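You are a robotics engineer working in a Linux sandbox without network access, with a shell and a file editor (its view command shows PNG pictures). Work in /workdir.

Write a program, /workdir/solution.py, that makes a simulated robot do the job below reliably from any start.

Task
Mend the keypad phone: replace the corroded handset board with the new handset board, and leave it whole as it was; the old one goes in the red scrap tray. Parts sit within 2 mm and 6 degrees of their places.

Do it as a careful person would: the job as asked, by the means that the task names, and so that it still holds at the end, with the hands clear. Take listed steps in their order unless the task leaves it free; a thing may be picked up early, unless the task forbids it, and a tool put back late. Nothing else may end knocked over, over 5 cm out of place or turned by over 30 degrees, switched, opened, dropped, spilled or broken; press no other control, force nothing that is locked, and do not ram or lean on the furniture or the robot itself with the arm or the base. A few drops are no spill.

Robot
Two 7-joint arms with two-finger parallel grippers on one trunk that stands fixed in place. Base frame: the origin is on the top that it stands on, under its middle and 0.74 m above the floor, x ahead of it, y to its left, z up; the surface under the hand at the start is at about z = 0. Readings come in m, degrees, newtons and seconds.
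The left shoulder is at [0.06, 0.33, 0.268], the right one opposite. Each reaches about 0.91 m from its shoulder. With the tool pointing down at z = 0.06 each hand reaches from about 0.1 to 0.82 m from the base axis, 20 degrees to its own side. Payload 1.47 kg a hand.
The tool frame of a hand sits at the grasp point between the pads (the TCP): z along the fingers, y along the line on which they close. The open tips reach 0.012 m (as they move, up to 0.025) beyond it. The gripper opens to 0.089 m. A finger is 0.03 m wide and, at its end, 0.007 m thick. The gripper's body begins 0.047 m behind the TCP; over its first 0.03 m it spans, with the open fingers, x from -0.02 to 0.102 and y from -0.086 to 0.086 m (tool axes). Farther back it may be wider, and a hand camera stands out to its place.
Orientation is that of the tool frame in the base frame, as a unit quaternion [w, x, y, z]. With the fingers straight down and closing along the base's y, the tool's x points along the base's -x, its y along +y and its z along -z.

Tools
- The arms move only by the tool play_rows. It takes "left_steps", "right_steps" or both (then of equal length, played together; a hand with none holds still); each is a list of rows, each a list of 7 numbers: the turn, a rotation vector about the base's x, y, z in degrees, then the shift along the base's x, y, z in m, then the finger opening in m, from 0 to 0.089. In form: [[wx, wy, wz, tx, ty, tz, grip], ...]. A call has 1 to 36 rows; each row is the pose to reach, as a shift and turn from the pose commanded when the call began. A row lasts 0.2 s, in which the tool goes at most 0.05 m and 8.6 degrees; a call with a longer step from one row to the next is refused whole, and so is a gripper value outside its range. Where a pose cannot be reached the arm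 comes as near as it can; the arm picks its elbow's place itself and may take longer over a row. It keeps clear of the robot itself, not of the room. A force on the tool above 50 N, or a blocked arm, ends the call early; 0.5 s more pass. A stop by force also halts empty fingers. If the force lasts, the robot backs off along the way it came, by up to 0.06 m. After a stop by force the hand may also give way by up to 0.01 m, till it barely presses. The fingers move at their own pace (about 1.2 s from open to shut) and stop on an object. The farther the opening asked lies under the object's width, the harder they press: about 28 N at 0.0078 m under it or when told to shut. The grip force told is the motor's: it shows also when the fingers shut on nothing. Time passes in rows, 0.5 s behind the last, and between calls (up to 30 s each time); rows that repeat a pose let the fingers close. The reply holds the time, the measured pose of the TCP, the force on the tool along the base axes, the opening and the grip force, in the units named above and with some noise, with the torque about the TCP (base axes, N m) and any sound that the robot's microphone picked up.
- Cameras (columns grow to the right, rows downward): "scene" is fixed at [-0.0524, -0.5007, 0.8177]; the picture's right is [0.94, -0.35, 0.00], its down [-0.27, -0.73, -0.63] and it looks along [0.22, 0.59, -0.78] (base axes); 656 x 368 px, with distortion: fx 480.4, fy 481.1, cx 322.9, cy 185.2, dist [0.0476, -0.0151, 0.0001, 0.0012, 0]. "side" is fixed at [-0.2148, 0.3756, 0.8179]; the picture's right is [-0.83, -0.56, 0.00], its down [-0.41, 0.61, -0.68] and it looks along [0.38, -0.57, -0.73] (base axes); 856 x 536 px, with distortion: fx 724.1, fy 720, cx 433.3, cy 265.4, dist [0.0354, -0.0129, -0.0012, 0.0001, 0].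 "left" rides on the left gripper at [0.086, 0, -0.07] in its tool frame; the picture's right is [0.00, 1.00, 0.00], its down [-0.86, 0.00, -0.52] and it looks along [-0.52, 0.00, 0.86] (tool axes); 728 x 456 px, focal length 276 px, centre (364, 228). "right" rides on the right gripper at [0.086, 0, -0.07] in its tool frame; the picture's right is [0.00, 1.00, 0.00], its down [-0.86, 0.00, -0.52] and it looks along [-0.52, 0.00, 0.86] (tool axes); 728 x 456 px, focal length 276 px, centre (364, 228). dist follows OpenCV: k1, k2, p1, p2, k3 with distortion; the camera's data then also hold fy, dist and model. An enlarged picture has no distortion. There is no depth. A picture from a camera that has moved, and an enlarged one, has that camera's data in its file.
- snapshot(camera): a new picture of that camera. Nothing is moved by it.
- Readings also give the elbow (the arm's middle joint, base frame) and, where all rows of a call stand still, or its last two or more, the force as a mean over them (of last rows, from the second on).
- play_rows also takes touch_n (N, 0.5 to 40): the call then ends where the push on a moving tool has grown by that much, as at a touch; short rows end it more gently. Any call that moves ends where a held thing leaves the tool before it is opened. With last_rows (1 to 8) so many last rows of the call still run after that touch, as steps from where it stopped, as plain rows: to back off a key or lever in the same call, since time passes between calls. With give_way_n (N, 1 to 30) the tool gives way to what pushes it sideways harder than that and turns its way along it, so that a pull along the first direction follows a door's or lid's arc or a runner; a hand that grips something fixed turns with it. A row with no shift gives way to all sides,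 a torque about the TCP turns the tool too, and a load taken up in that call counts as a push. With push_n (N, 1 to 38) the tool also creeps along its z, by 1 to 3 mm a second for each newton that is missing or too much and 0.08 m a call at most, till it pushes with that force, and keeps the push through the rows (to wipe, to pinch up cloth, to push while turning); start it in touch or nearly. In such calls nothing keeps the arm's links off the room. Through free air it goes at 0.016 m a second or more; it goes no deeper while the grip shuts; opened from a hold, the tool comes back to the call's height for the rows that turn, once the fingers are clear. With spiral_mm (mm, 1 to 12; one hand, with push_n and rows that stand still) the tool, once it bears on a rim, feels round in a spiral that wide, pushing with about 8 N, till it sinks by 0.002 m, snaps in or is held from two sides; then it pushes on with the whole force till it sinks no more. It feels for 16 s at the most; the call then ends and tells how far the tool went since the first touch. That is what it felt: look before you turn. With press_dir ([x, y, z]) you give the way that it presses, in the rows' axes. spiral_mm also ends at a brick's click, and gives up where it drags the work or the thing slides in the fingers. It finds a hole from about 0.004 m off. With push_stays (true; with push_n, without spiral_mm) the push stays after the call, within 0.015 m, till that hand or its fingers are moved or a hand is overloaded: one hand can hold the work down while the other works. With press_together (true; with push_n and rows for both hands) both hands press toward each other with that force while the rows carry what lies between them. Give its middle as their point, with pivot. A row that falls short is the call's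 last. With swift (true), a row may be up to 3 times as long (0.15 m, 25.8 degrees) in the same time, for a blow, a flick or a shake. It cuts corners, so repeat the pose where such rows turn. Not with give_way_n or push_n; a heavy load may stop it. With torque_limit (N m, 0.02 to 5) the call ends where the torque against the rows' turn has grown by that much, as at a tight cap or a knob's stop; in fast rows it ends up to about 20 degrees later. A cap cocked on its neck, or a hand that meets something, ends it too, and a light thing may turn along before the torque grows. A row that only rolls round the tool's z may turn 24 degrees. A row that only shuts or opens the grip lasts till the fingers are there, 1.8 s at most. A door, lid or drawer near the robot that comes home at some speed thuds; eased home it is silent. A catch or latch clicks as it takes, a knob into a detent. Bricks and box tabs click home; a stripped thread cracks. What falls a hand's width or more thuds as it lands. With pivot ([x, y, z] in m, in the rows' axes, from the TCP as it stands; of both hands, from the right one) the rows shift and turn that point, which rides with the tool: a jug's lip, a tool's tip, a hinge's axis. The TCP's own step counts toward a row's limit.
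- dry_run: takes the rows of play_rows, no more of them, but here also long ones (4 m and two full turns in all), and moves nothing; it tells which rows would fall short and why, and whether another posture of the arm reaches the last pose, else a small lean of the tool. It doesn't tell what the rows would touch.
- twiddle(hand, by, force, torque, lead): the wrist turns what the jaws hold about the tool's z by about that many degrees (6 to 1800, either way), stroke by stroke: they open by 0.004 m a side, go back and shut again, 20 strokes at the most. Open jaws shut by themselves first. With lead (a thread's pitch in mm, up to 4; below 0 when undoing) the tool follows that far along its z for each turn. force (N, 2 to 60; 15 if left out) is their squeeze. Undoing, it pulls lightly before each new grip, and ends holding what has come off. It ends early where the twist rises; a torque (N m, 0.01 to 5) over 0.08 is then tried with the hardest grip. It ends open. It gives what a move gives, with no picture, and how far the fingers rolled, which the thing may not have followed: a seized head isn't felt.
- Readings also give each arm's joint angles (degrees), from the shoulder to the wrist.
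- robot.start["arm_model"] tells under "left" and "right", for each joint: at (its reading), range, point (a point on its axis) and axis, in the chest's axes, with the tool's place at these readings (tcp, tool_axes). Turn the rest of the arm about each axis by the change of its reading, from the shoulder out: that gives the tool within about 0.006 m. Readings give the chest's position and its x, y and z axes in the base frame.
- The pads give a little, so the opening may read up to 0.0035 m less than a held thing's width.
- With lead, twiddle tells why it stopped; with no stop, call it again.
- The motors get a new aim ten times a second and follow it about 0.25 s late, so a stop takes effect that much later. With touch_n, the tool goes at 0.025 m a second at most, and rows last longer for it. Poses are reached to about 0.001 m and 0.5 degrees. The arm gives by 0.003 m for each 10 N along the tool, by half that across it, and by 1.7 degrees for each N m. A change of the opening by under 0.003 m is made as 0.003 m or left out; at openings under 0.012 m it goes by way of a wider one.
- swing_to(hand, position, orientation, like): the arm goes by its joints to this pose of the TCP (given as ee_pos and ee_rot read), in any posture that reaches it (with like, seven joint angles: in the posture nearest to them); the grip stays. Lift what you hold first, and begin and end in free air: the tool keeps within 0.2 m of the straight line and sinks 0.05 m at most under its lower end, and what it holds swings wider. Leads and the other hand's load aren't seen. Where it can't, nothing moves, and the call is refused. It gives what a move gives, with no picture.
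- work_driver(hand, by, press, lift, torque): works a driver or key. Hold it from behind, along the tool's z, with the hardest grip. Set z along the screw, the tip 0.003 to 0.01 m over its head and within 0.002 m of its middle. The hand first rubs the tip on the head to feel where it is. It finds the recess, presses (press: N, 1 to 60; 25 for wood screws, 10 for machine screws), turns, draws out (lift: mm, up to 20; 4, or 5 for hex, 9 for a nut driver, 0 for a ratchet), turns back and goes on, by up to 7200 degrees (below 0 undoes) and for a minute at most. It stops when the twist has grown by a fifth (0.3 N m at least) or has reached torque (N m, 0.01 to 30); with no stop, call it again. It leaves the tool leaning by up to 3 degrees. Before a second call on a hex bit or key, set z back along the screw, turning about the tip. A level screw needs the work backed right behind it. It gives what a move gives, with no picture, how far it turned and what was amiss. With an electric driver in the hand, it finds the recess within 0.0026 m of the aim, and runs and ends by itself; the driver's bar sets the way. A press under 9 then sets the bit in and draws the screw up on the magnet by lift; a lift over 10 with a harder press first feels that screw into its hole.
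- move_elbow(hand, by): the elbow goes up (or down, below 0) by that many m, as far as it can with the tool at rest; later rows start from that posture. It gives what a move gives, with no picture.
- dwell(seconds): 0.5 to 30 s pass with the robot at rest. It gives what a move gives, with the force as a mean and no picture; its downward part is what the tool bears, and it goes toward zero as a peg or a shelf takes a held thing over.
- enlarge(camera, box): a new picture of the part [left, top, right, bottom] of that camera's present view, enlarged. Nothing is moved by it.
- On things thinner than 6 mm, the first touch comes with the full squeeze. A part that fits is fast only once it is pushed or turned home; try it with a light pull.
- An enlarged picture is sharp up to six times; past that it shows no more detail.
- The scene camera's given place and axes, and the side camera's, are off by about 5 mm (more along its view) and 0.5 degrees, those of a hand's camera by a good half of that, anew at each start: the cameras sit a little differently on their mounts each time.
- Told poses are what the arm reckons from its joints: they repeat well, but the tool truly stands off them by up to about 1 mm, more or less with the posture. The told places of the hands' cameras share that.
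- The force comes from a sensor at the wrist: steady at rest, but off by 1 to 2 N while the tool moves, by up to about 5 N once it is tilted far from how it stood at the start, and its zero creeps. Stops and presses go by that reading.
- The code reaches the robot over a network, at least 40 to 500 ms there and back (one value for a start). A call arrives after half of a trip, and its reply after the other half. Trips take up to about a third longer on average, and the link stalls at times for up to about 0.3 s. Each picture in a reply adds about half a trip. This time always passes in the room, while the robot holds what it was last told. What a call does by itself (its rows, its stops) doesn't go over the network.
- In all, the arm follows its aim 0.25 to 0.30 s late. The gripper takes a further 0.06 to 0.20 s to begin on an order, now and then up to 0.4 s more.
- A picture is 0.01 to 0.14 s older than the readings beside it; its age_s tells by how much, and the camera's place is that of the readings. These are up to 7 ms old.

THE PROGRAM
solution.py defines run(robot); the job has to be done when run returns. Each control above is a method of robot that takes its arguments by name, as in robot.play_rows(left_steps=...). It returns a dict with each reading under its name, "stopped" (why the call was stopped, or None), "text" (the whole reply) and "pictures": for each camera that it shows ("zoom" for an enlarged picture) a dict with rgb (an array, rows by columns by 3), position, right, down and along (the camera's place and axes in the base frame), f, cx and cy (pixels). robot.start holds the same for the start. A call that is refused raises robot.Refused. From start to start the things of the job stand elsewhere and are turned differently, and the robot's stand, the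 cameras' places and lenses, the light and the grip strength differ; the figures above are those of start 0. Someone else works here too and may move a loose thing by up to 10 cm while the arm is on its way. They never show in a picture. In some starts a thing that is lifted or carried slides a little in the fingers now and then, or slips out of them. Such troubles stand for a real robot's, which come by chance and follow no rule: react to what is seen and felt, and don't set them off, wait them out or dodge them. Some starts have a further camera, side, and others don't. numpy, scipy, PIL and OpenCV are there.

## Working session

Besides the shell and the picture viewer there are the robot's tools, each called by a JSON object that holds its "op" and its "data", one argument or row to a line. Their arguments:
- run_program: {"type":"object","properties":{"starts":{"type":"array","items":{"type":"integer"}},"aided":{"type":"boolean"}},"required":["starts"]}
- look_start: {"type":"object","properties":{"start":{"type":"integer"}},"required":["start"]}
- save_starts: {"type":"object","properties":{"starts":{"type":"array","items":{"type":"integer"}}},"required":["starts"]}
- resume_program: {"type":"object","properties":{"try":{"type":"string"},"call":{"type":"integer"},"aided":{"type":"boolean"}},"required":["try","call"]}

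Start 0 reads:
clock: 0.0
left_ee_pos: [0.461, 0.043, 0.2572]
left_ee_rot: [0.0, 0.0, 1.0, 0.0]
left_contact_force: [0.0, 0.0, 0.0]
left_torque: [0.0, 0.0, 0.0]
left_grip_width: 0.0887
left_finger_force: 0.0
left_joint angles: [23.1, 3.5, 12.8, 108.1, -0.8, 68.5, -143.8]
left_elbow: [0.119, 0.292, 0.557]
right_ee_pos: [0.3998, -0.2337, 0.2682]
right_ee_rot: [0.001, 0.0, 1.0, 0.001]
right_contact_force: [0.0, 0.0, 0.0]
right_torque: [0.0, 0.0, 0.0]
right_grip_width: 0.0887
right_finger_force: 0.0
right_joint angles: [76.0, -39.1, -47.4, 132.2, -28.3, 78.1, -137.9]
right_elbow: [0.0589, -0.492, 0.5181]
chest position: [-0.0002, -0.0001, 0.2681]
chest axes: [[1.0, -0.0002, 0.0], [0.0002, 1.0, 0.0], [0.0, 0.0, 1.0]]
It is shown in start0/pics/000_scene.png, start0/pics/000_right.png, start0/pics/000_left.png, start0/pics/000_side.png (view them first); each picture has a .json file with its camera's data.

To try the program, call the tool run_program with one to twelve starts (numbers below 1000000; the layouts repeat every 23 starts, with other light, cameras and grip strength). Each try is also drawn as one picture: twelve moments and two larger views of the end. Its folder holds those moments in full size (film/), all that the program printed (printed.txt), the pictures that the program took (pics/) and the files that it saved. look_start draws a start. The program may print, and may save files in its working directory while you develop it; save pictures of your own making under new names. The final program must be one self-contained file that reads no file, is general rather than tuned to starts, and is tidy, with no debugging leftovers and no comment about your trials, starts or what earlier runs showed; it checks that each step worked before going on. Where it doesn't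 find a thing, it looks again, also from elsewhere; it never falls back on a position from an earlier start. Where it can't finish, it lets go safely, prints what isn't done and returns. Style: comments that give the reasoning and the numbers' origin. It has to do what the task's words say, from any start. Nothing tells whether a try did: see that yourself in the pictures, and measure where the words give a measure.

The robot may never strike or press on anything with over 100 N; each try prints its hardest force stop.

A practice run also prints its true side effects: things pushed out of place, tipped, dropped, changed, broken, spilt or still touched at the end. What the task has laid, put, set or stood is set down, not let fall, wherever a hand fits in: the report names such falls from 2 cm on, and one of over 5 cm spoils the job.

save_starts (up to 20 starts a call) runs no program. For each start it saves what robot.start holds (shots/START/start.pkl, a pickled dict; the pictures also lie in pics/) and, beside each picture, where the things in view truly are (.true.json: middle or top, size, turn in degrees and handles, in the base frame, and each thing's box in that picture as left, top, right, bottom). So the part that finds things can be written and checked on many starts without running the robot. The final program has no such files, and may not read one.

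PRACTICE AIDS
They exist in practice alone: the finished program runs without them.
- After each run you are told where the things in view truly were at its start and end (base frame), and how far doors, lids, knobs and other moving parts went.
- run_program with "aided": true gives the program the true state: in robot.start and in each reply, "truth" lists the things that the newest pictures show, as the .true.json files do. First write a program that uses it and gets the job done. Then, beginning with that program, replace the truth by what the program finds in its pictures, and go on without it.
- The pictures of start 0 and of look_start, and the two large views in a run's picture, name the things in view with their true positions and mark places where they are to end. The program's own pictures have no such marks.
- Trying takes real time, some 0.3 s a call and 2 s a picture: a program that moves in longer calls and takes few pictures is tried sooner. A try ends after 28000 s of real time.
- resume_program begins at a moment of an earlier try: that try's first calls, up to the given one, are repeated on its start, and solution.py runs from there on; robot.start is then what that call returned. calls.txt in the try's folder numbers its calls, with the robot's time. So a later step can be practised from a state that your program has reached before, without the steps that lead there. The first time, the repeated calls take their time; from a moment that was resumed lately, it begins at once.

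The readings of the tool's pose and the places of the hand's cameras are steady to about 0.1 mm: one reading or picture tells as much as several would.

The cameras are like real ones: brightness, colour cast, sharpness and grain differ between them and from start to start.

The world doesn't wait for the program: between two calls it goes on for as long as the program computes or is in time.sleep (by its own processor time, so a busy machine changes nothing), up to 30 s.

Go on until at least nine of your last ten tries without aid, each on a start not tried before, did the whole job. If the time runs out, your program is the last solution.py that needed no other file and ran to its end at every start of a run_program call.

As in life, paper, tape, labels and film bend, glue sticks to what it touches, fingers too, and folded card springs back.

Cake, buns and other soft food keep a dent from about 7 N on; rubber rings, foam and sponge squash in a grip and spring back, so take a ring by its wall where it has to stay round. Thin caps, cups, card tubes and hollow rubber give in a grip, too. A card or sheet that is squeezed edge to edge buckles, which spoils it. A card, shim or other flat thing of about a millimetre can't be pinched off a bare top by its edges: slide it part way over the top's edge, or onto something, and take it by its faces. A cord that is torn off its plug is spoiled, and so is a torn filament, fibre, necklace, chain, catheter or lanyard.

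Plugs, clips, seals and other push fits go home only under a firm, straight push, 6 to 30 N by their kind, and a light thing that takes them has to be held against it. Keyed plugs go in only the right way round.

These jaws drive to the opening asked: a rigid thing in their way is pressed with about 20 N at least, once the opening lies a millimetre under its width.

```bash
cd /workdir; ls -laR . | head -50; cat start0/pics/*.json; nproc; free -g; python3 -V; pip list 2>/dev/null
```

```text
.:
total 16
drwxr-xr-x  4 agent agent 4096 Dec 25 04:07 .
drwxr-xr-x 22 root  root  4096 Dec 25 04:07 ..
drwxr-xr-x  2 agent agent 4096 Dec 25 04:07 pics
drwxr-xr-x  3 agent agent 4096 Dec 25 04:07 start0

./pics:
total 8
drwxr-xr-x 2 agent agent 4096 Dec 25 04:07 .
drwxr-xr-x 4 agent agent 4096 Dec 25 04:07 ..

./start0:
total 12
drwxr-xr-x 3 agent agent 4096 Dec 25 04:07 .
drwxr-xr-x 4 agent agent 4096 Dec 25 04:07 ..
drwxr-xr-x 2 agent agent 4096 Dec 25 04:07 pics

./start0/pics:
total 1884
drwxr-xr-x 2 agent agent   4096 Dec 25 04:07 .
drwxr-xr-x 3 agent agent   4096 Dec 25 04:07 ..
-rw-r--r-- 1 agent agent    196 Jan  1  1970 000_left.json
-rw-r--r-- 1 agent agent 456052 Jan  1  1970 000_left.png
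-rw-r--r-- 1 agent agent    197 Jan  1  1970 000_right.json
-rw-r--r-- 1 agent agent 355296 Jan  1  1970 000_right.png
-rw-r--r-- 1 agent agent    276 Jan  1  1970 000_scene.json
-rw-r--r-- 1 agent agent 383572 Jan  1  1970 000_scene.png
-rw-r--r-- 1 agent agent    279 Jan  1  1970 000_side.json
-rw-r--r-- 1 agent agent 701333 Jan  1  1970 000_side.png
{"position": [0.3749, 0.0427, 0.3271], "right": [0.0007, 1.0, -0.0014], "down": [0.8562, 0.0001, 0.5167], "along": [0.5167, -0.0016, -0.8562], "f": 276.0, "cx": 364.0, "cy": 228.0, "age_s": 0.041}{"position": [0.3131, -0.2337, 0.3381], "right": [0.0013, 1.0, 0.0004], "down": [0.8556, -0.0013, 0.5176], "along": [0.5176, -0.0003, -0.8556], "f": 276.0, "cx": 364.0, "cy": 228.0, "age_s": 0.034}{"position": [-0.0524, -0.5007, 0.8177], "right": [0.9358, -0.3525, 0.0], "down": [-0.2736, -0.7264, -0.6304], "along": [0.2222, 0.59, -0.7763], "f": 480.4, "cx": 322.9, "cy": 185.2, "fy": 481.1, "dist": [0.0476, -0.0151, 0.0001, 0.0012, 0], "model": "radial", "age_s": 0.022}{"position": [-0.2148, 0.3756, 0.8179], "right": [-0.8306, -0.5569, 0.0], "down": [-0.4072, 0.6074, -0.6821], "along": [0.3799, -0.5666, -0.7312], "f": 724.1, "cx": 433.3, "cy": 265.4, "fy": 720.0, "dist": [0.0354, -0.0129, -0.0012, 0.0001, 0], "model": "radial", "age_s": 0.045}2
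               total        used        free      shared  buff/cache   available
Mem:               3           0           3           0           0           3
Swap:              0           0           0
Python 3.13.15
```

View /workdir/start0/pics/000_scene.png

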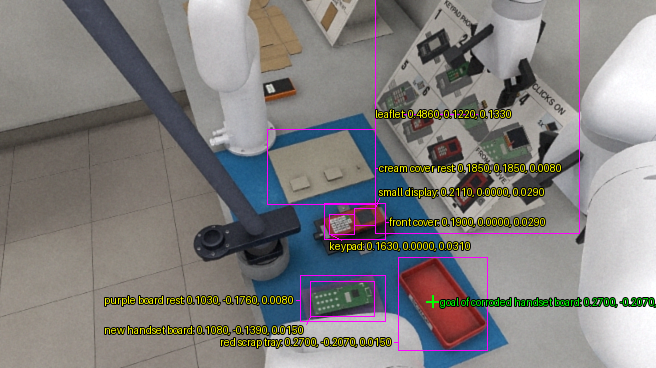

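View /workdir/start0/pics/000_right.png

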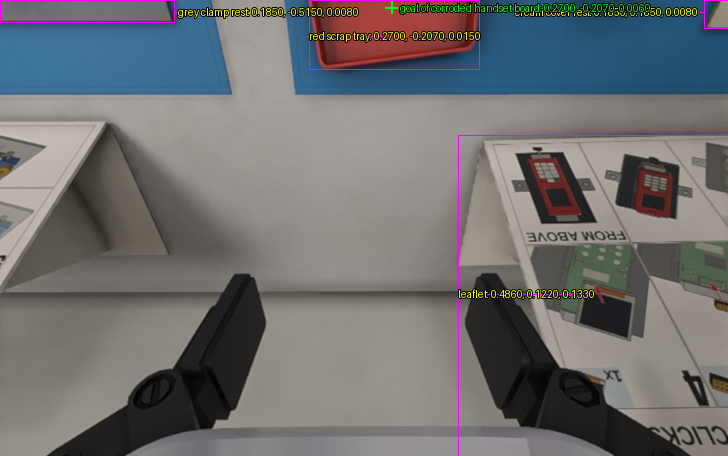

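View /workdir/start0/pics/000_left.png

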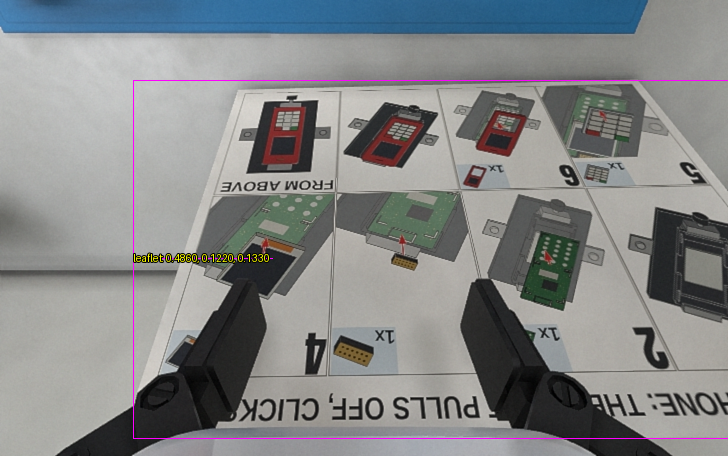

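View /workdir/start0/pics/000_side.png

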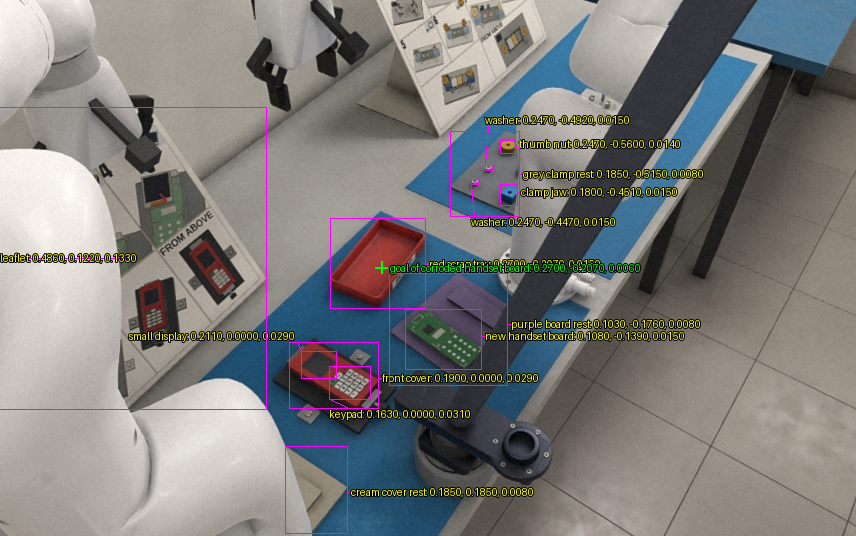

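{"op": "save_starts", "data": {
  "starts": [0,1,2,3,4,5,6,7,8,9,10,11]
}}

```text
shots/0: start.pkl, pics/000_scene.true.json, pics/000_right.true.json, pics/000_left.true.json, pics/000_side.true.json
shots/1: start.pkl, pics/000_scene.true.json, pics/000_right.true.json, pics/000_left.true.json, pics/000_side.true.json
shots/2: start.pkl, pics/000_scene.true.json, pics/000_right.true.json, pics/000_left.true.json, pics/000_side.true.json
shots/3: start.pkl, pics/000_scene.true.json, pics/000_right.true.json, pics/000_left.true.json, pics/000_side.true.json
shots/4: start.pkl, pics/000_scene.true.json, pics/000_right.true.json, pics/000_left.true.json, pics/000_side.true.json
shots/5: start.pkl, pics/000_scene.true.json, pics/000_right.true.json, pics/000_left.true.json, pics/000_side.true.json
shots/6: start.pkl, pics/000_scene.true.json, pics/000_right.true.json, pics/000_left.true.json, pics/000_side.true.json
shots/7: start.pkl, pics/000_scene.true.json, pics/000_right.true.json, pics/000_left.true.json, pics/000_side.true.json
shots/8: start.pkl, pics/000_scene.true.json, pics/000_right.true.json, pics/000_left.true.json, pics/000_side.true.json
shots/9: start.pkl, pics/000_scene.true.json, pics/000_right.true.json, pics/000_left.true.json, pics/000_side.true.json
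shots/10: start.pkl, pics/000_scene.true.json, pics/000_right.true.json, pics/000_left.true.json, pics/000_side.true.json
shots/11: start.pkl, pics/000_scene.true.json, pics/000_right.true.json, pics/000_left.true.json, pics/000_side.true.json
```

```bash
cd /workdir; ls -R shots | head -40; python3 -c "
import numpy, scipy, cv2, PIL; print(numpy.__version__, scipy.__version__, cv2.__version__, PIL.__version__)
try:
  import matplotlib; print('mpl')
except Exception as e: print(e)
"
```

```text
shots:
0
1
10
11
2
3
4
5
6
7
8
9

shots/0:
pics
start.pkl

shots/0/pics:
000_left.json
000_left.png
000_left.true.json
000_right.json
000_right.png
000_right.true.json
000_scene.json
000_scene.png
000_scene.true.json
000_side.json
000_side.png
000_side.true.json

shots/1:
pics
start.pkl

shots/1/pics:
000_left.json
000_left.png
000_left.true.json
2.3.5 1.16.1 4.12.0 12.3.0
No module named 'matplotlib'
```

```bash
cd /workdir; cat shots/0/pics/000_side.true.json; echo; python3 - <<'E'
import json,pickle,glob
for s in range(12):
    d={}
    for f in glob.glob(f'shots/{s}/pics/*.true.json'):
        j=json.load(open(f))
        for t in (j if isinstance(j,list) else j.get('things',j)):
            d[t['name']]=t
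    print('---',s)
    for k,t in d.items():
        print(k,{a:b for a,b in t.items() if a not in('name','box')})
    if s>=3: break
st=pickle.load(open('shots/0/start.pkl','rb'))
for k,v in st.items():
    if k!='pictures': print(k,v)
E
```

```text
{"time_s": 0.0, "things": [{"name": "new handset board", "centre": [0.108, -0.139, 0.015], "size": [0.042, 0.108, 0.002], "yaw": -98.0, "tilt": 0, "foot_top_z": [0.014, 0.017], "box": [405, 309, 481, 369]}, {"name": "keypad", "centre": [0.163, 0.0, 0.031], "size": [0.037, 0.046, 0.007], "yaw": -90.0, "tilt": 0, "foot_top_z": [0.027, 0.034], "box": [329, 366, 370, 399]}, {"name": "small display", "centre": [0.211, 0.0, 0.029], "size": [0.036, 0.043, 0.004], "yaw": -90.0, "tilt": 0, "foot_top_z": [0.027, 0.031], "box": [301, 351, 336, 378]}, {"name": "front cover", "centre": [0.19, 0.0, 0.029], "size": [0.048, 0.114, 0.007], "yaw": -90.0, "tilt": 0, "foot_top_z": [0.026, 0.033], "box": [289, 342, 378, 408]}, {"name": "scrap", "top": [0.27, -0.207, 0.006], "size": [0.144, 0.079], "yaw": -84.0}, {"name": "leaflet", "centre": [0.486, 0.122, 0.133], "size": [0.42, 0.193, 0.265], "yaw": -89.0, "tilt": 0, "foot_top_z": [0.0, 0.265], "box": [-10, 107, 266, 409]}, {"name": "red scrap tray", "centre": [0.27, -0.207, 0.015], "size": [0.15, 0.085, 0.025], "yaw": -84.0, "tilt": 0, "foot_top_z": [0.002, 0.027], "box": [330, 218, 425, 308]}, {"name": "washer", "centre": [0.247, -0.447, 0.015], "size": [0.012, 0.012, 0.002], "yaw": -90.0, "tilt": 0, "foot_top_z": [0.014, 0.016], "box": [471, 179, 478, 184]}, {"name": "washer", "centre": [0.247, -0.492, 0.015], "size": [0.012, 0.012, 0.002], "yaw": -90.0, "tilt": 0, "foot_top_z": [0.014, 0.016], "box": [485, 165, 492, 170]}, {"name": "clamp jaw", "centre": [0.18, -0.451, 0.015], "size": [0.027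, 0.022, 0.016], "yaw": -90.0, "tilt": 0, "foot_top_z": [0.007, 0.024], "box": [500, 184, 517, 205]}, {"name": "purple board rest", "centre": [0.103, -0.176, 0.008], "size": [0.15, 0.14, 0.012], "yaw": -98.0, "tilt": 0, "foot_top_z": [0.002, 0.014], "box": [389, 273, 507, 385]}, {"name": "cream cover rest", "centre": [0.185, 0.185, 0.008], "size": [0.16, 0.2, 0.012], "yaw": -90.0, "tilt": 0, "foot_top_z": [0.002, 0.014], "box": [285, 446, 347, 533]}, {"name": "thumb nut", "centre": [0.247, -0.56, 0.014], "size": [0.025, 0.025, 0.013], "yaw": -90.0, "tilt": 0, "foot_top_z": [0.007, 0.02], "box": [500, 140, 515, 153]}, {"name": "grey clamp rest", "centre": [0.185, -0.515, 0.008], "size": [0.19, 0.19, 0.012], "yaw": -90.0, "tilt": 0, "foot_top_z": [0.002, 0.014], "box": [450, 131, 519, 216]}]}
--- 0
new handset board {'centre': [0.108, -0.139, 0.015], 'size': [0.042, 0.108, 0.002], 'yaw': -98.0, 'tilt': 0, 'foot_top_z': [0.014, 0.017]}
keypad {'centre': [0.163, 0.0, 0.031], 'size': [0.037, 0.046, 0.007], 'yaw': -90.0, 'tilt': 0, 'foot_top_z': [0.027, 0.034]}
small display {'centre': [0.211, 0.0, 0.029], 'size': [0.036, 0.043, 0.004], 'yaw': -90.0, 'tilt': 0, 'foot_top_z': [0.027, 0.031]}
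front cover {'centre': [0.19, 0.0, 0.029], 'size': [0.048, 0.114, 0.007], 'yaw': -90.0, 'tilt': 0, 'foot_top_z': [0.026, 0.033]}
scrap {'top': [0.27, -0.207, 0.006], 'size': [0.144, 0.079], 'yaw': -84.0}
leaflet {'centre': [0.486, 0.122, 0.133], 'size': [0.42, 0.193, 0.265], 'yaw': -89.0, 'tilt': 0, 'foot_top_z': [0.0, 0.265]}
red scrap tray {'centre': [0.27, -0.207, 0.015], 'size': [0.15, 0.085, 0.025], 'yaw': -84.0, 'tilt': 0, 'foot_top_z': [0.002, 0.027]}
washer {'centre': [0.247, -0.492, 0.015], 'size': [0.012, 0.012, 0.002], 'yaw': -90.0, 'tilt': 0, 'foot_top_z': [0.014, 0.016]}
clamp jaw {'centre': [0.18, -0.451, 0.015], 'size': [0.027, 0.022, 0.016], 'yaw': -90.0, 'tilt': 0, 'foot_top_z': [0.007, 0.024]}
purple board rest {'centre': [0.103, -0.176, 0.008], 'size': [0.15, 0.14, 0.012], 'yaw': -98.0, 'tilt': 0, 'foot_top_z': [0.002, 0.014]}
cream cover rest {'centre': [0.185, 0.185, 0.008], 'size': [0.16, 0.2, 0.012], 'yaw': -90.0, 'tilt': 0, 'foot_top_z': [0.002, 0.014]}
thumb nut {'centre': [0.247, -0.56, 0.014], 'size': [0.025, 0.025, 0.013], 'yaw': -90.0, 'tilt': 0, 'foot_top_z': [0.007, 0.02]}
grey clamp rest {'centre': [0.185, -0.515, 0.008], 'size': [0.19, 0.19, 0.012], 'yaw': -90.0, 'tilt': 0, 'foot_top_z': [0.002, 0.014]}
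--- 1
new handset board {'centre': [0.102, -0.14, 0.015], 'size': [0.042, 0.108, 0.002], 'yaw': -89.0, 'tilt': 0, 'foot_top_z': [0.014, 0.017]}
keypad {'centre': [0.163, 0.0, 0.031], 'size': [0.037, 0.046, 0.007], 'yaw': -90.0, 'tilt': 0, 'foot_top_z': [0.027, 0.034]}
small display {'centre': [0.211, 0.0, 0.029], 'size': [0.036, 0.043, 0.004], 'yaw': -90.0, 'tilt': 0, 'foot_top_z': [0.027, 0.031]}
front cover {'centre': [0.19, 0.0, 0.029], 'size': [0.048, 0.114, 0.007], 'yaw': -90.0, 'tilt': 0, 'foot_top_z': [0.026, 0.033]}
scrap {'top': [0.267, -0.162, 0.006], 'size': [0.144, 0.079], 'yaw': -110.0}
leaflet {'centre': [0.475, -0.034, 0.133], 'size': [0.42, 0.193, 0.265], 'yaw': -97.0, 'tilt': 0, 'foot_top_z': [0.0, 0.265]}
red scrap tray {'centre': [0.267, -0.162, 0.015], 'size': [0.15, 0.085, 0.025], 'yaw': -110.0, 'tilt': 0, 'foot_top_z': [0.002, 0.027]}
washer {'centre': [0.247, -0.492, 0.015], 'size': [0.012, 0.012, 0.002], 'yaw': -90.0, 'tilt': 0, 'foot_top_z': [0.014, 0.016]}
cream cover rest {'centre': [0.185, 0.185, 0.008], 'size': [0.16, 0.2, 0.012], 'yaw': -90.0, 'tilt': 0, 'foot_top_z': [0.002, 0.014]}
clamp jaw {'centre': [0.18, -0.451, 0.015], 'size': [0.027, 0.022, 0.016], 'yaw': -90.0, 'tilt': 0, 'foot_top_z': [0.007, 0.024]}
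purple board rest {'centre': [0.103, -0.178, 0.008], 'size': [0.15, 0.14, 0.012], 'yaw': -89.0, 'tilt': 0, 'foot_top_z': [0.002, 0.014]}
--- 2
new handset board {'centre': [0.055, -0.126, 0.015], 'size': [0.042, 0.108, 0.002], 'yaw': -69.0, 'tilt': 0, 'foot_top_z': [0.014, 0.017]}
keypad {'centre': [0.163, 0.0, 0.031], 'size': [0.037, 0.046, 0.007], 'yaw': -90.0, 'tilt': 0, 'foot_top_z': [0.027, 0.034]}
small display {'centre': [0.211, 0.0, 0.029], 'size': [0.036, 0.043, 0.004], 'yaw': -90.0, 'tilt': 0, 'foot_top_z': [0.027, 0.031]}
front cover {'centre': [0.19, 0.0, 0.029], 'size': [0.048, 0.114, 0.007], 'yaw': -90.0, 'tilt': 0, 'foot_top_z': [0.026, 0.033]}
scrap {'top': [0.273, -0.203, 0.006], 'size': [0.144, 0.079], 'yaw': -111.0}
leaflet {'centre': [0.469, -0.74, 0.133], 'size': [0.42, 0.193, 0.265], 'yaw': -90.0, 'tilt': 0, 'foot_top_z': [0.0, 0.265]}
red scrap tray {'centre': [0.273, -0.203, 0.015], 'size': [0.15, 0.085, 0.025], 'yaw': -111.0, 'tilt': 0, 'foot_top_z': [0.002, 0.027]}
clamp jaw {'centre': [0.18, -0.451, 0.015], 'size': [0.027, 0.022, 0.016], 'yaw': -90.0, 'tilt': 0, 'foot_top_z': [0.007, 0.024]}
cream cover rest {'centre': [0.185, 0.185, 0.008], 'size': [0.16, 0.2, 0.012], 'yaw': -90.0, 'tilt': 0, 'foot_top_z': [0.002, 0.014]}
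grey clamp rest {'centre': [0.185, -0.515, 0.008], 'size': [0.19, 0.19, 0.012], 'yaw': -90.0, 'tilt': 0, 'foot_top_z': [0.002, 0.014]}
--- 3
new handset board {'centre': [0.095, -0.132, 0.015], 'size': [0.042, 0.108, 0.002], 'yaw': -100.0, 'tilt': 0, 'foot_top_z': [0.014, 0.017]}
keypad {'centre': [0.163, 0.0, 0.031], 'size': [0.037, 0.046, 0.007], 'yaw': -90.0, 'tilt': 0, 'foot_top_z': [0.027, 0.034]}
small display {'centre': [0.211, 0.0, 0.029], 'size': [0.036, 0.043, 0.004], 'yaw': -90.0, 'tilt': 0, 'foot_top_z': [0.027, 0.031]}
front cover {'centre': [0.19, 0.0, 0.029], 'size': [0.048, 0.114, 0.007], 'yaw': -90.0, 'tilt': 0, 'foot_top_z': [0.026, 0.033]}
scrap {'top': [0.258, -0.142, 0.006], 'size': [0.144, 0.079], 'yaw': -64.0}
leaflet {'centre': [0.486, 0.099, 0.133], 'size': [0.42, 0.193, 0.265], 'yaw': -88.0, 'tilt': 0, 'foot_top_z': [0.0, 0.265]}
red scrap tray {'centre': [0.258, -0.142, 0.015], 'size': [0.15, 0.085, 0.025], 'yaw': -64.0, 'tilt': 0, 'foot_top_z': [0.002, 0.027]}
cream cover rest {'centre': [0.185, 0.185, 0.008], 'size': [0.16, 0.2, 0.012], 'yaw': -90.0, 'tilt': 0, 'foot_top_z': [0.002, 0.014]}
washer {'centre': [0.247, -0.447, 0.015], 'size': [0.012, 0.012, 0.002], 'yaw': -90.0, 'tilt': 0, 'foot_top_z': [0.014, 0.016]}
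clamp jaw {'centre': [0.18, -0.451, 0.015], 'size': [0.027, 0.022, 0.016], 'yaw': -90.0, 'tilt': 0, 'foot_top_z': [0.007, 0.024]}
purple board rest {'centre': [0.089, -0.169, 0.008], 'size': [0.15, 0.14, 0.012], 'yaw': -100.0, 'tilt': 0, 'foot_top_z': [0.002, 0.014]}
stopped None
text clock: 0.0
left_ee_pos: [0.461, 0.043, 0.2572]
left_ee_rot: [0.0, 0.0, 1.0, 0.0]
left_contact_force: [0.0, 0.0, 0.0]
left_torque: [0.0, 0.0, 0.0]
left_grip_width: 0.0887
left_finger_force: 0.0
left_joint angles: [23.1, 3.5, 12.8, 108.1, -0.8, 68.5, -143.8]
left_elbow: [0.119, 0.292, 0.557]
right_ee_pos: [0.3998, -0.2337, 0.2682]
right_ee_rot: [0.001, 0.0, 1.0, 0.001]
right_contact_force: [0.0, 0.0, 0.0]
right_torque: [0.0, 0.0, 0.0]
right_grip_width: 0.0887
right_finger_force: 0.0
right_joint angles: [76.0, -39.1, -47.4, 132.2, -28.3, 78.1, -137.9]
right_elbow: [0.0589, -0.492, 0.5181]
chest position: [-0.0002, -0.0001, 0.2681]
chest axes: [[1.0, -0.0002, 0.0], [0.0002, 1.0, 0.0], [0.0, 0.0, 1.0]]
clock 0.0
left_ee_pos [0.461, 0.043, 0.2572]
left_ee_rot [0.0, 0.0, 1.0, 0.0]
left_contact_force [0.0, 0.0, 0.0]
left_torque [0.0, 0.0, 0.0]
left_grip_width 0.0887
left_finger_force 0.0
left_joint angles [23.1, 3.5, 12.8, 108.1, -0.8, 68.5, -143.8]
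left_elbow [0.119, 0.292, 0.557]
right_ee_pos [0.3998, -0.2337, 0.2682]
right_ee_rot [0.001, 0.0, 1.0, 0.001]
right_contact_force [0.0, 0.0, 0.0]
right_torque [0.0, 0.0, 0.0]
right_grip_width 0.0887
right_finger_force 0.0
right_joint angles [76.0, -39.1, -47.4, 132.2, -28.3, 78.1, -137.9]
right_elbow [0.0589, -0.492, 0.5181]
chest position [-0.0002, -0.0001, 0.2681]
chest axes [[1.0, -0.0002, 0.0], [0.0002, 1.0, 0.0], [0.0, 0.0, 1.0]]
arm_model {'left': {'at': [23.14, 3.52, 12.81, 108.06, -0.83, 68.49, -143.75], 'range': [[-175.0, 175.0], [-116.0, 118.0], [-175.0, 175.0], [-3.0, 181.0], [-175.0, 175.0], [-95.0, 178.0], [-175.0, 175.0]], 'point': [[0.06, 0.33, 0.0], [0.06, 0.33, 0.0], [0.0765, 0.3229, 0.2925], [0.1189, 0.2922, 0.2893], [0.3996, 0.0879, 0.236], [0.3996, 0.0879, 0.236], [0.4609, 0.043, 0.139]], 'axis': [[0.0, 0.0, -1.0], [0.393, 0.9196, 0.0], [-0.0564, 0.0241, -0.9981], [0.5867, 0.8097, -0.0136], [-0.7506, 0.55, 0.3663], [0.591, 0.8067, 0.0], [-0.0003, 0.0003, 1.0]], 'slides': [False, False, False, False, False, False, False], 'tcp': [0.461, 0.0429, -0.0108], 'tool_axes': [[-1.0, -0.0003, -0.0003], [-0.0003, 1.0, -0.0003], [0.0003, -0.0003, -1.0]]}, 'right': {'at': [75.96, -39.12, -47.36, 132.16, -28.29, 78.1, -137.87], 'range': [[-175.0, 175.0], [-116.0, 118.0], [-175.0, 175.0], [-3.0, 181.0], [-175.0, 175.0], [-95.0, 178.0], [-175.0, 175.0]], 'point': [[0.06, -0.33, 0.0], [0.06, -0.33, 0.0], [0.0152, -0.5093, 0.2274], [0.0593, -0.4919, 0.2498], [0.343, -0.285, 0.2467], [0.343, -0.285, 0.2467], [0.3996, -0.2339, 0.1499]], 'axis': [[0.0, 0.0, 1.0], [-0.9701, 0.2426, 0.0], [-0.153, -0.612, 0.7759], [-0.5187, 0.718, 0.4641], [0.7262, 0.6565, -0.204], [-0.6706, 0.7419, 0.0002], [0.0015, 0.0016, -1.0]], 'slides': [False, False, False, False, False, False, False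], 'tcp': [0.3998, -0.2337, 0.0001], 'tool_axes': [[-1.0, 0.0004, -0.0015], [0.0004, 1.0, 0.0016], [0.0015, 0.0016, -1.0]]}}
```

```bash
cd /workdir; python3 - <<'E'
from PIL import Image
W=Image.new('RGB',(656*3,368*4))
for s in range(12):
    W.paste(Image.open(f'shots/{s}/pics/000_scene.png'),(656*(s%3),368*(s//3)))
W.save('pics/m.png')
E
```

```text
(no output)
```

View /workdir/pics/m.png

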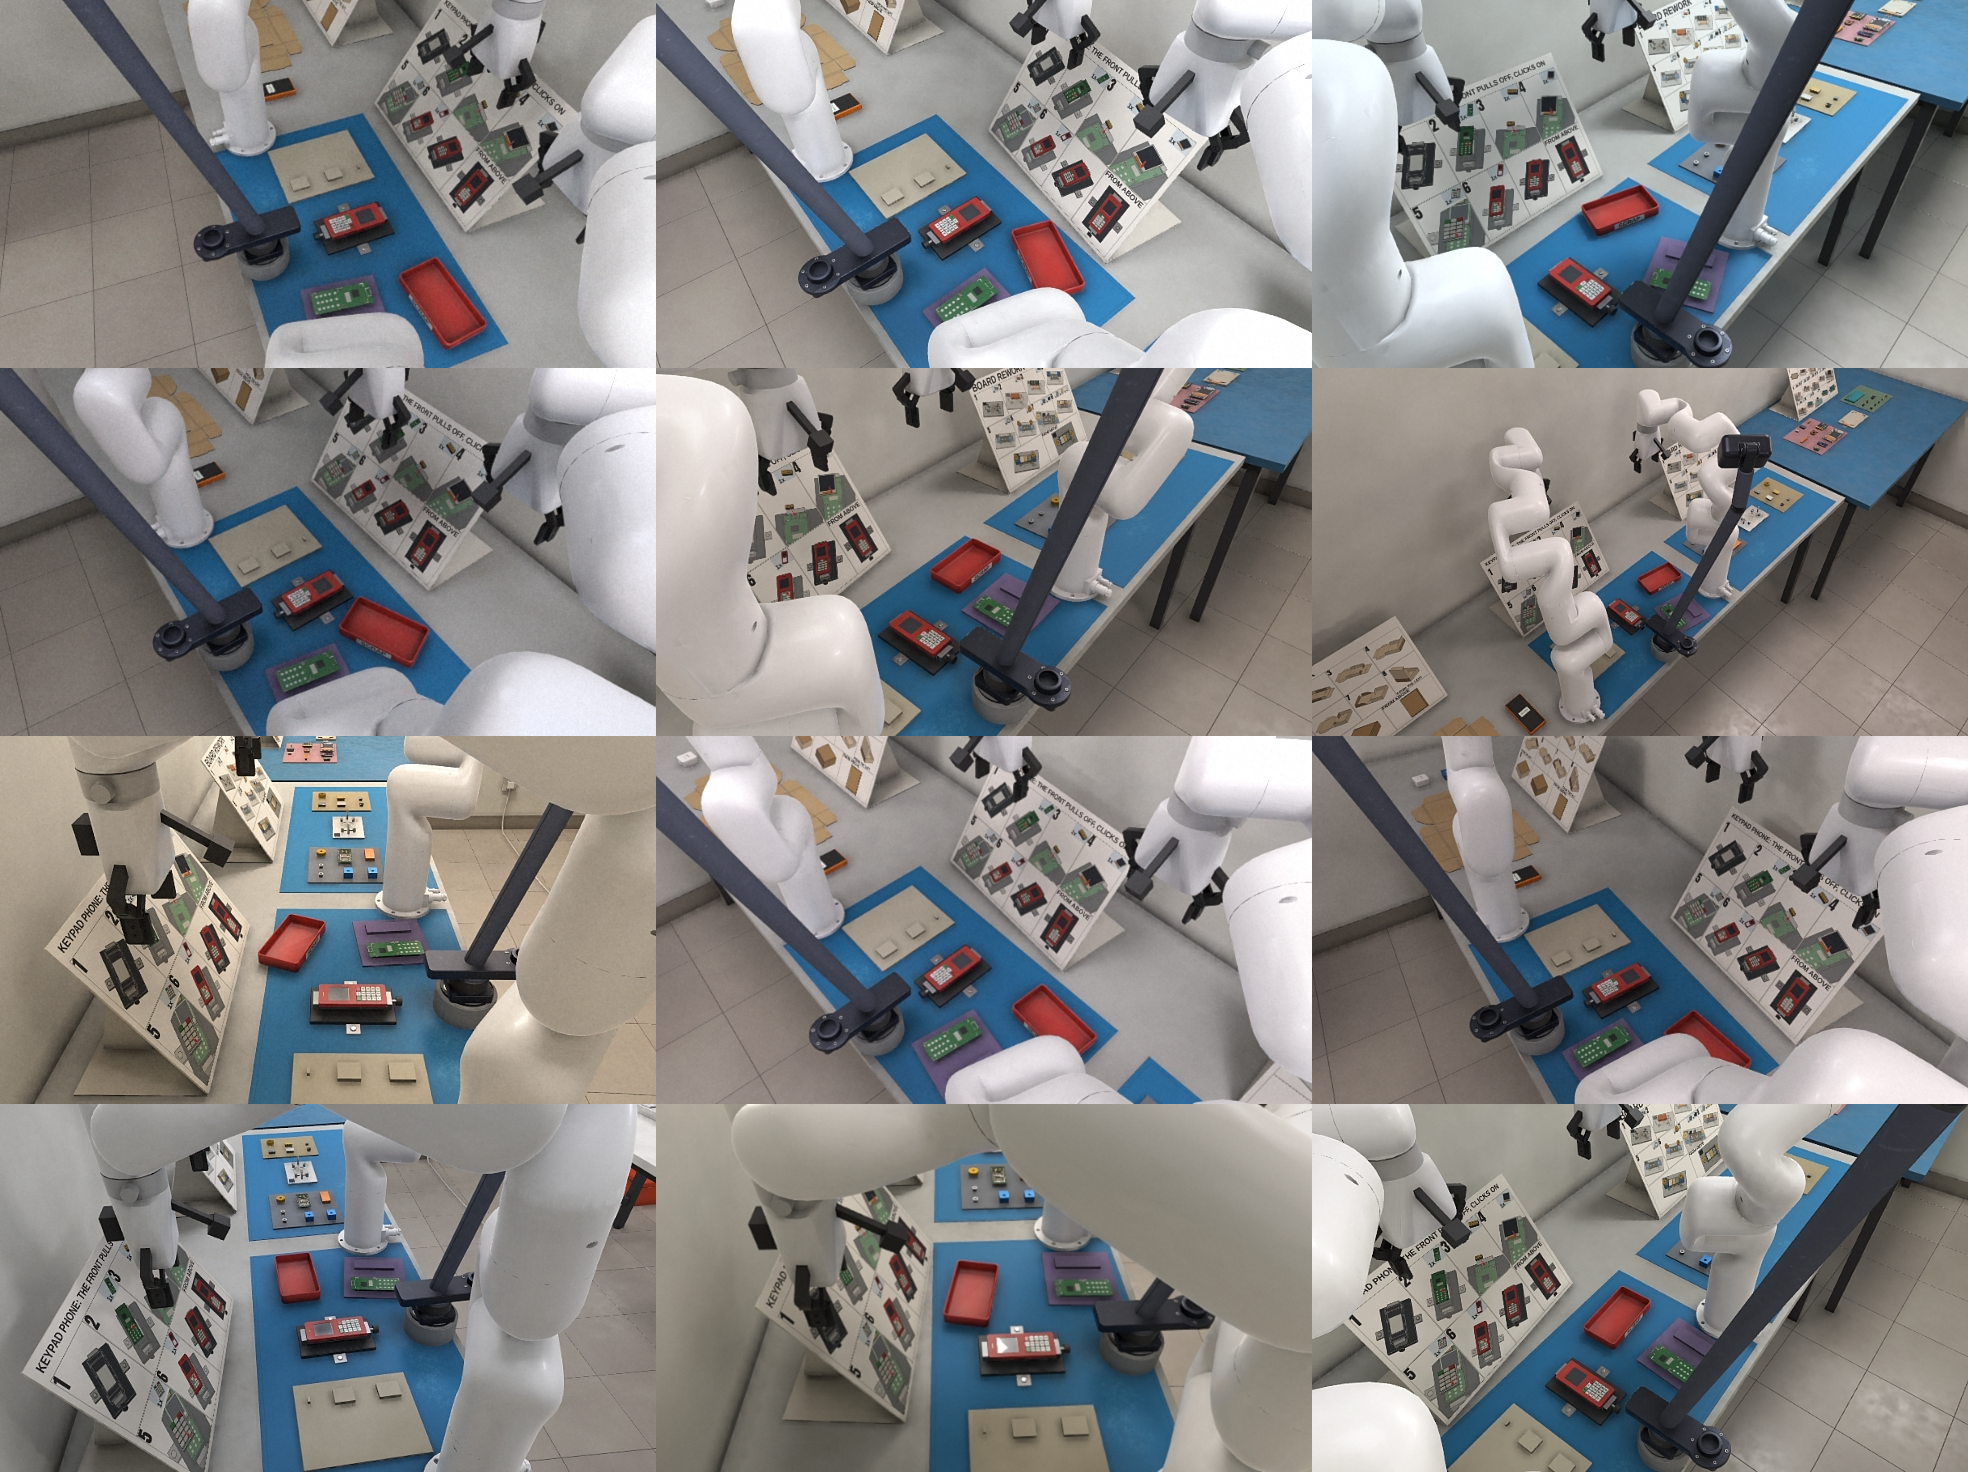

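{"op": "save_starts", "data": {
  "starts": [12,13,14,15,16,17,18,19,20,21,22,23,24]
}}

```text
shots/12: start.pkl, pics/000_scene.true.json, pics/000_right.true.json, pics/000_left.true.json, pics/000_side.true.json
shots/13: start.pkl, pics/000_scene.true.json, pics/000_right.true.json, pics/000_left.true.json, pics/000_side.true.json
shots/14: start.pkl, pics/000_scene.true.json, pics/000_right.true.json, pics/000_left.true.json, pics/000_side.true.json
shots/15: start.pkl, pics/000_scene.true.json, pics/000_right.true.json, pics/000_left.true.json, pics/000_side.true.json
shots/16: start.pkl, pics/000_scene.true.json, pics/000_right.true.json, pics/000_left.true.json, pics/000_side.true.json
shots/17: start.pkl, pics/000_scene.true.json, pics/000_right.true.json, pics/000_left.true.json, pics/000_side.true.json
shots/18: start.pkl, pics/000_scene.true.json, pics/000_right.true.json, pics/000_left.true.json, pics/000_side.true.json
shots/19: start.pkl, pics/000_scene.true.json, pics/000_right.true.json, pics/000_left.true.json, pics/000_side.true.json
shots/20: start.pkl, pics/000_scene.true.json, pics/000_right.true.json, pics/000_left.true.json, pics/000_side.true.json
shots/21: start.pkl, pics/000_scene.true.json, pics/000_right.true.json, pics/000_left.true.json, pics/000_side.true.json
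shots/22: start.pkl, pics/000_scene.true.json, pics/000_right.true.json, pics/000_left.true.json, pics/000_side.true.json
shots/23: start.pkl, pics/000_scene.true.json, pics/000_right.true.json, pics/000_left.true.json, pics/000_side.true.json
shots/24: start.pkl, pics/000_scene.true.json, pics/000_right.true.json, pics/000_left.true.json, pics/000_side.true.json
```

```bash
cd /workdir; python3 - <<'E'
import json,pickle,glob
names=['front cover','cream cover rest','new handset board','purple board rest','red scrap tray','leaflet']
allnames=set()
for s in range(25):
    d={}
    for f in glob.glob(f'shots/{s}/pics/*.true.json'):
        j=json.load(open(f))
        for t in j['things']:
            if t['name']=='leaflet' and 'leaflet' in d and abs(d['leaflet']['centre'][1])<abs(t['centre'][1]): continue
            d[t['name']]=t
    allnames|=set(d)
    st=pickle.load(open(f'shots/{s}/start.pkl','rb'))
    print(s,' | '.join(f"{d[n]['centre'][:2]} {d[n]['yaw']}" if n in d else '-' for n in names))
    print('    ',st['left_ee_pos'],st['right_ee_pos'],st['chest position'],{k:v['rgb'].shape for k,v in st['pictures'].items()},st['pictures']['left']['f'])
print(allnames)
E
```

```text
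0 [0.19, 0.0] -90.0 | [0.185, 0.185] -90.0 | [0.108, -0.139] -98.0 | [0.103, -0.176] -98.0 | [0.27, -0.207] -84.0 | [0.486, 0.122] -89.0
     [0.461, 0.043, 0.2572] [0.3998, -0.2337, 0.2682] [-0.0002, -0.0001, 0.2681] {'scene': (368, 656, 3), 'right': (456, 728, 3), 'left': (456, 728, 3), 'side': (536, 856, 3)} 276.0
1 [0.19, 0.0] -90.0 | [0.185, 0.185] -90.0 | [0.102, -0.14] -89.0 | [0.103, -0.178] -89.0 | [0.267, -0.162] -110.0 | [0.475, -0.034] -97.0
     [0.4595, 0.0568, 0.2699] [0.3886, -0.2517, 0.3157] [-0.0, -0.0001, 0.2681] {'scene': (368, 656, 3), 'right': (456, 728, 3), 'left': (456, 728, 3), 'side': (536, 856, 3)} 276.0
2 [0.19, 0.0] -90.0 | [0.185, 0.185] -90.0 | [0.055, -0.126] -69.0 | - | [0.273, -0.203] -111.0 | [0.501, -0.071] -93.0
     [0.4578, 0.0688, 0.2661] [0.4358, -0.3717, 0.2784] [0.0, -0.0001, 0.2681] {'scene': (368, 656, 3), 'right': (456, 728, 3), 'left': (456, 728, 3), 'side': (536, 856, 3)} 276.0
3 [0.19, 0.0] -90.0 | [0.185, 0.185] -90.0 | [0.095, -0.132] -100.0 | [0.089, -0.169] -100.0 | [0.258, -0.142] -64.0 | [0.486, 0.099] -88.0
     [0.3822, 0.0865, 0.2873] [0.405, -0.2237, 0.3099] [-0.0, 0.0, 0.2679] {'scene': (368, 656, 3), 'right': (456, 728, 3), 'left': (456, 728, 3), 'side': (536, 856, 3)} 276.0
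4 [0.19, 0.0] -90.0 | [0.185, 0.185] -90.0 | [0.114, -0.145] -90.0 | [0.114, -0.183] -90.0 | [0.261, -0.216] -89.0 | [0.501, 0.066] -82.0
     [0.3876, 0.0547, 0.3117] [0.3855, -0.2563, 0.3167] [0.0001, 0.0002, 0.2678] {'scene': (368, 656, 3), 'right': (456, 728, 3), 'left': (456, 728, 3), 'side': (536, 856, 3)} 276.0
5 [0.19, 0.0] -90.0 | - | [0.066, -0.115] -103.0 | - | [0.216, -0.211] -102.0 | [0.478, 0.097] -88.0
     [0.5326, 0.0859, 0.3529] [0.4651, -0.3976, 0.3167] [0.0002, -0.0, 0.268] {'scene': (368, 656, 3), 'right': (456, 728, 3), 'left': (456, 728, 3), 'side': (536, 856, 3)} 276.0
6 [0.19, 0.0] -90.0 | [0.185, 0.185] -90.0 | [0.099, -0.148] -85.0 | [0.102, -0.186] -85.0 | [0.3, -0.17] -111.0 | [0.496, -0.033] -91.0
     [0.4471, 0.1191, 0.2794] [0.373, -0.2736, 0.342] [-0.0, -0.0001, 0.2681] {'scene': (368, 656, 3), 'right': (456, 728, 3), 'left': (456, 728, 3), 'side': (536, 856, 3)} 276.0
7 [0.19, 0.0] -90.0 | [0.185, 0.185] -90.0 | [0.092, -0.113] -100.0 | - | [0.256, -0.219] -93.0 | [0.484, 0.052] -96.0
     [0.3836, 0.078, 0.3477] [0.3715, -0.2762, 0.3391] [-0.0, 0.0001, 0.2681] {'scene': (368, 656, 3), 'right': (456, 728, 3), 'left': (456, 728, 3), 'side': (536, 856, 3)} 276.0
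8 [0.19, 0.0] -90.0 | - | [0.086, -0.101] -89.0 | - | [0.245, -0.216] -83.0 | [0.501, -0.09] -91.0
     [0.5001, 0.0775, 0.3527] [0.4168, -0.2626, 0.3398] [0.0001, 0.0001, 0.2677] {'scene': (368, 656, 3), 'right': (456, 728, 3), 'left': (456, 728, 3), 'side': (536, 856, 3)} 276.0
9 [0.19, 0.0] -90.0 | [0.185, 0.185] -90.0 | [0.074, -0.14] -101.0 | - | [0.243, -0.193] -89.0 | [0.502, 0.047] -96.0
     [0.4598, 0.0525, 0.2249] [0.4172, -0.3174, 0.2597] [0.0001, 0.0, 0.2678] {'scene': (368, 656, 3), 'right': (456, 728, 3), 'left': (456, 728, 3), 'side': (536, 856, 3)} 276.0
10 [0.19, 0.0] -90.0 | [0.185, 0.185] -90.0 | [0.052, -0.146] -92.0 | - | [0.268, -0.143] -102.0 | [0.459, -0.096] -95.0
     [0.4574, 0.0716, 0.2533] [0.3367, -0.2003, 0.3553] [-0.0, -0.0001, 0.268] {'scene': (368, 656, 3), 'right': (456, 728, 3), 'left': (456, 728, 3), 'side': (536, 856, 3)} 276.0
11 [0.19, 0.0] -90.0 | [0.185, 0.185] -90.0 | [0.079, -0.15] -94.0 | - | [0.248, -0.181] -88.0 | [0.474, 0.015] -83.0
     [0.3793, 0.0954, 0.3524] [0.4218, -0.3528, 0.3064] [0.0001, 0.0, 0.268] {'scene': (368, 656, 3), 'right': (456, 728, 3), 'left': (456, 728, 3), 'side': (536, 856, 3)} 276.0
12 [0.19, 0.0] -90.0 | [0.185, 0.185] -90.0 | [0.092, -0.117] -102.0 | [0.084, -0.155] -102.0 | [0.245, -0.2] -79.0 | [0.463, -0.102] -85.0
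     [0.3806, 0.092, 0.3089] [0.4029, -0.2969, 0.2796] [-0.0, -0.0001, 0.2681] {'scene': (368, 656, 3), 'right': (456, 728, 3), 'left': (456, 728, 3), 'side': (536, 856, 3)} 276.0
13 [0.19, 0.0] -90.0 | [0.185, 0.185] -90.0 | [0.077, -0.13] -105.0 | - | [0.241, -0.185] -103.0 | [0.478, 0.077] -89.0
     [0.4547, 0.0863, 0.2599] [0.454, -0.3708, 0.2963] [0.0002, -0.0, 0.268] {'scene': (368, 656, 3), 'right': (456, 728, 3), 'left': (456, 728, 3), 'side': (536, 856, 3)} 276.0
14 [0.19, 0.0] -90.0 | [0.185, 0.185] -90.0 | [0.116, -0.129] -89.0 | [0.117, -0.167] -89.0 | [0.31, -0.042] -86.0 | [0.483, 0.1] -92.0
     [0.4416, 0.1392, 0.2742] [0.3518, -0.1729, 0.3373] [0.0, -0.0001, 0.2679] {'scene': (368, 656, 3), 'right': (456, 728, 3), 'left': (456, 728, 3), 'side': (536, 856, 3)} 276.0
15 [0.19, 0.0] -90.0 | [0.185, 0.185] -90.0 | [0.08, -0.133] -95.0 | - | [0.266, -0.225] -97.0 | [0.489, 0.012] -96.0
     [0.3832, 0.0813, 0.2865] [0.491, -0.4386, 0.2968] [-0.0, 0.0001, 0.2679] {'scene': (368, 656, 3), 'right': (456, 728, 3), 'left': (456, 728, 3), 'side': (536, 856, 3)} 276.0
16 [0.19, 0.0] -90.0 | [0.185, 0.185] -90.0 | [0.056, -0.118] -86.0 | - | [0.24, -0.193] -91.0 | [0.462, -0.091] -90.0
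     [0.458, 0.0692, 0.2629] [0.3776, -0.2673, 0.3553] [-0.0, 0.0001, 0.268] {'scene': (368, 656, 3), 'right': (456, 728, 3), 'left': (456, 728, 3), 'side': (536, 856, 3)} 276.0
17 [0.19, 0.0] -90.0 | [0.185, 0.185] -90.0 | [0.111, -0.131] -110.0 | [0.098, -0.167] -110.0 | [0.268, -0.158] -108.0 | [0.467, 0.001] -85.0
     [0.3783, 0.1014, 0.3022] [0.3792, -0.2652, 0.32] [0.0001, 0.0001, 0.268] {'scene': (368, 656, 3), 'right': (456, 728, 3), 'left': (456, 728, 3), 'side': (536, 856, 3)} 276.0
18 [0.19, 0.0] -90.0 | [0.185, 0.185] -90.0 | [0.064, -0.138] -98.0 | [0.058, -0.176] -98.0 | [0.261, -0.174] -112.0 | [0.466, 0.094] -94.0
     [0.3864, 0.0668, 0.3311] [0.3303, -0.2105, 0.3547] [0.0, 0.0002, 0.2681] {'scene': (368, 656, 3), 'right': (456, 728, 3), 'left': (456, 728, 3), 'side': (536, 856, 3)} 276.0
19 [0.19, 0.0] -90.0 | [0.185, 0.185] -90.0 | [0.106, -0.13] -98.0 | [0.101, -0.168] -98.0 | [0.275, -0.165] -73.0 | [0.46, 0.002] -92.0
     [0.4477, 0.116, 0.2716] [0.3316, -0.2079, 0.3483] [0.0001, 0.0, 0.2679] {'scene': (368, 656, 3), 'right': (456, 728, 3), 'left': (456, 728, 3), 'side': (536, 856, 3)} 276.0
20 [0.19, 0.0] -90.0 | [0.185, 0.185] -90.0 | [0.072, -0.141] -94.0 | - | [0.234, -0.153] -78.0 | [0.467, -0.009] -86.0
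     [0.3808, 0.0926, 0.2957] [0.3735, -0.273, 0.355] [0.0, 0.0, 0.2681] {'scene': (368, 656, 3), 'right': (456, 728, 3), 'left': (456, 728, 3), 'side': (536, 856, 3)} 276.0
21 [0.19, 0.0] -90.0 | [0.185, 0.185] -90.0 | [0.047, -0.147] -92.0 | - | [0.25, -0.231] -124.0 | [0.472, 0.074] -95.0
     [0.4494, 0.1131, 0.2595] [0.3887, -0.2508, 0.3457] [-0.0, 0.0002, 0.2682] {'scene': (368, 656, 3), 'right': (456, 728, 3), 'left': (456, 728, 3), 'side': (536, 856, 3)} 276.0
22 [0.19, 0.0] -90.0 | [0.185, 0.185] -90.0 | [0.079, -0.123] -93.0 | - | [0.27, -0.142] -78.0 | [0.493, 0.037] -101.0
     [0.4549, 0.0847, 0.2476] [0.4257, -0.3227, 0.2509] [0.0, 0.0001, 0.2681] {'scene': (368, 656, 3), 'right': (456, 728, 3), 'left': (456, 728, 3), 'side': (536, 856, 3)} 276.0
23 [0.19, 0.0] -90.0 | [0.185, 0.185] -90.0 | [0.108, -0.139] -98.0 | - | [0.27, -0.207] -84.0 | [0.486, 0.122] -89.0
     [0.4484, 0.1175, 0.2788] [0.4801, -0.3581, 0.2903] [-0.0, -0.0001, 0.2679] {'scene': (368, 656, 3), 'right': (456, 728, 3), 'left': (456, 728, 3), 'side': (536, 856, 3)} 276.0
24 [0.19, 0.0] -90.0 | [0.185, 0.185] -90.0 | [0.102, -0.14] -89.0 | - | [0.267, -0.162] -110.0 | [0.476, -0.034] -97.0
     [0.3891, 0.0465, 0.3305] [0.4692, -0.3713, 0.2641] [0.0002, -0.0001, 0.2679] {'scene': (368, 656, 3), 'right': (456, 728, 3), 'left': (456, 728, 3), 'side': (536, 856, 3)} 276.0
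{'front cover', 'keypad', 'purple board rest', 'cleaned circuit board', 'scrap', 'thumb nut', 'new handset board', 'small display', 'red scrap tray', 'clamp jaw', 'grey clamp rest', 'leaflet', 'cream cover rest', 'washer'}
```

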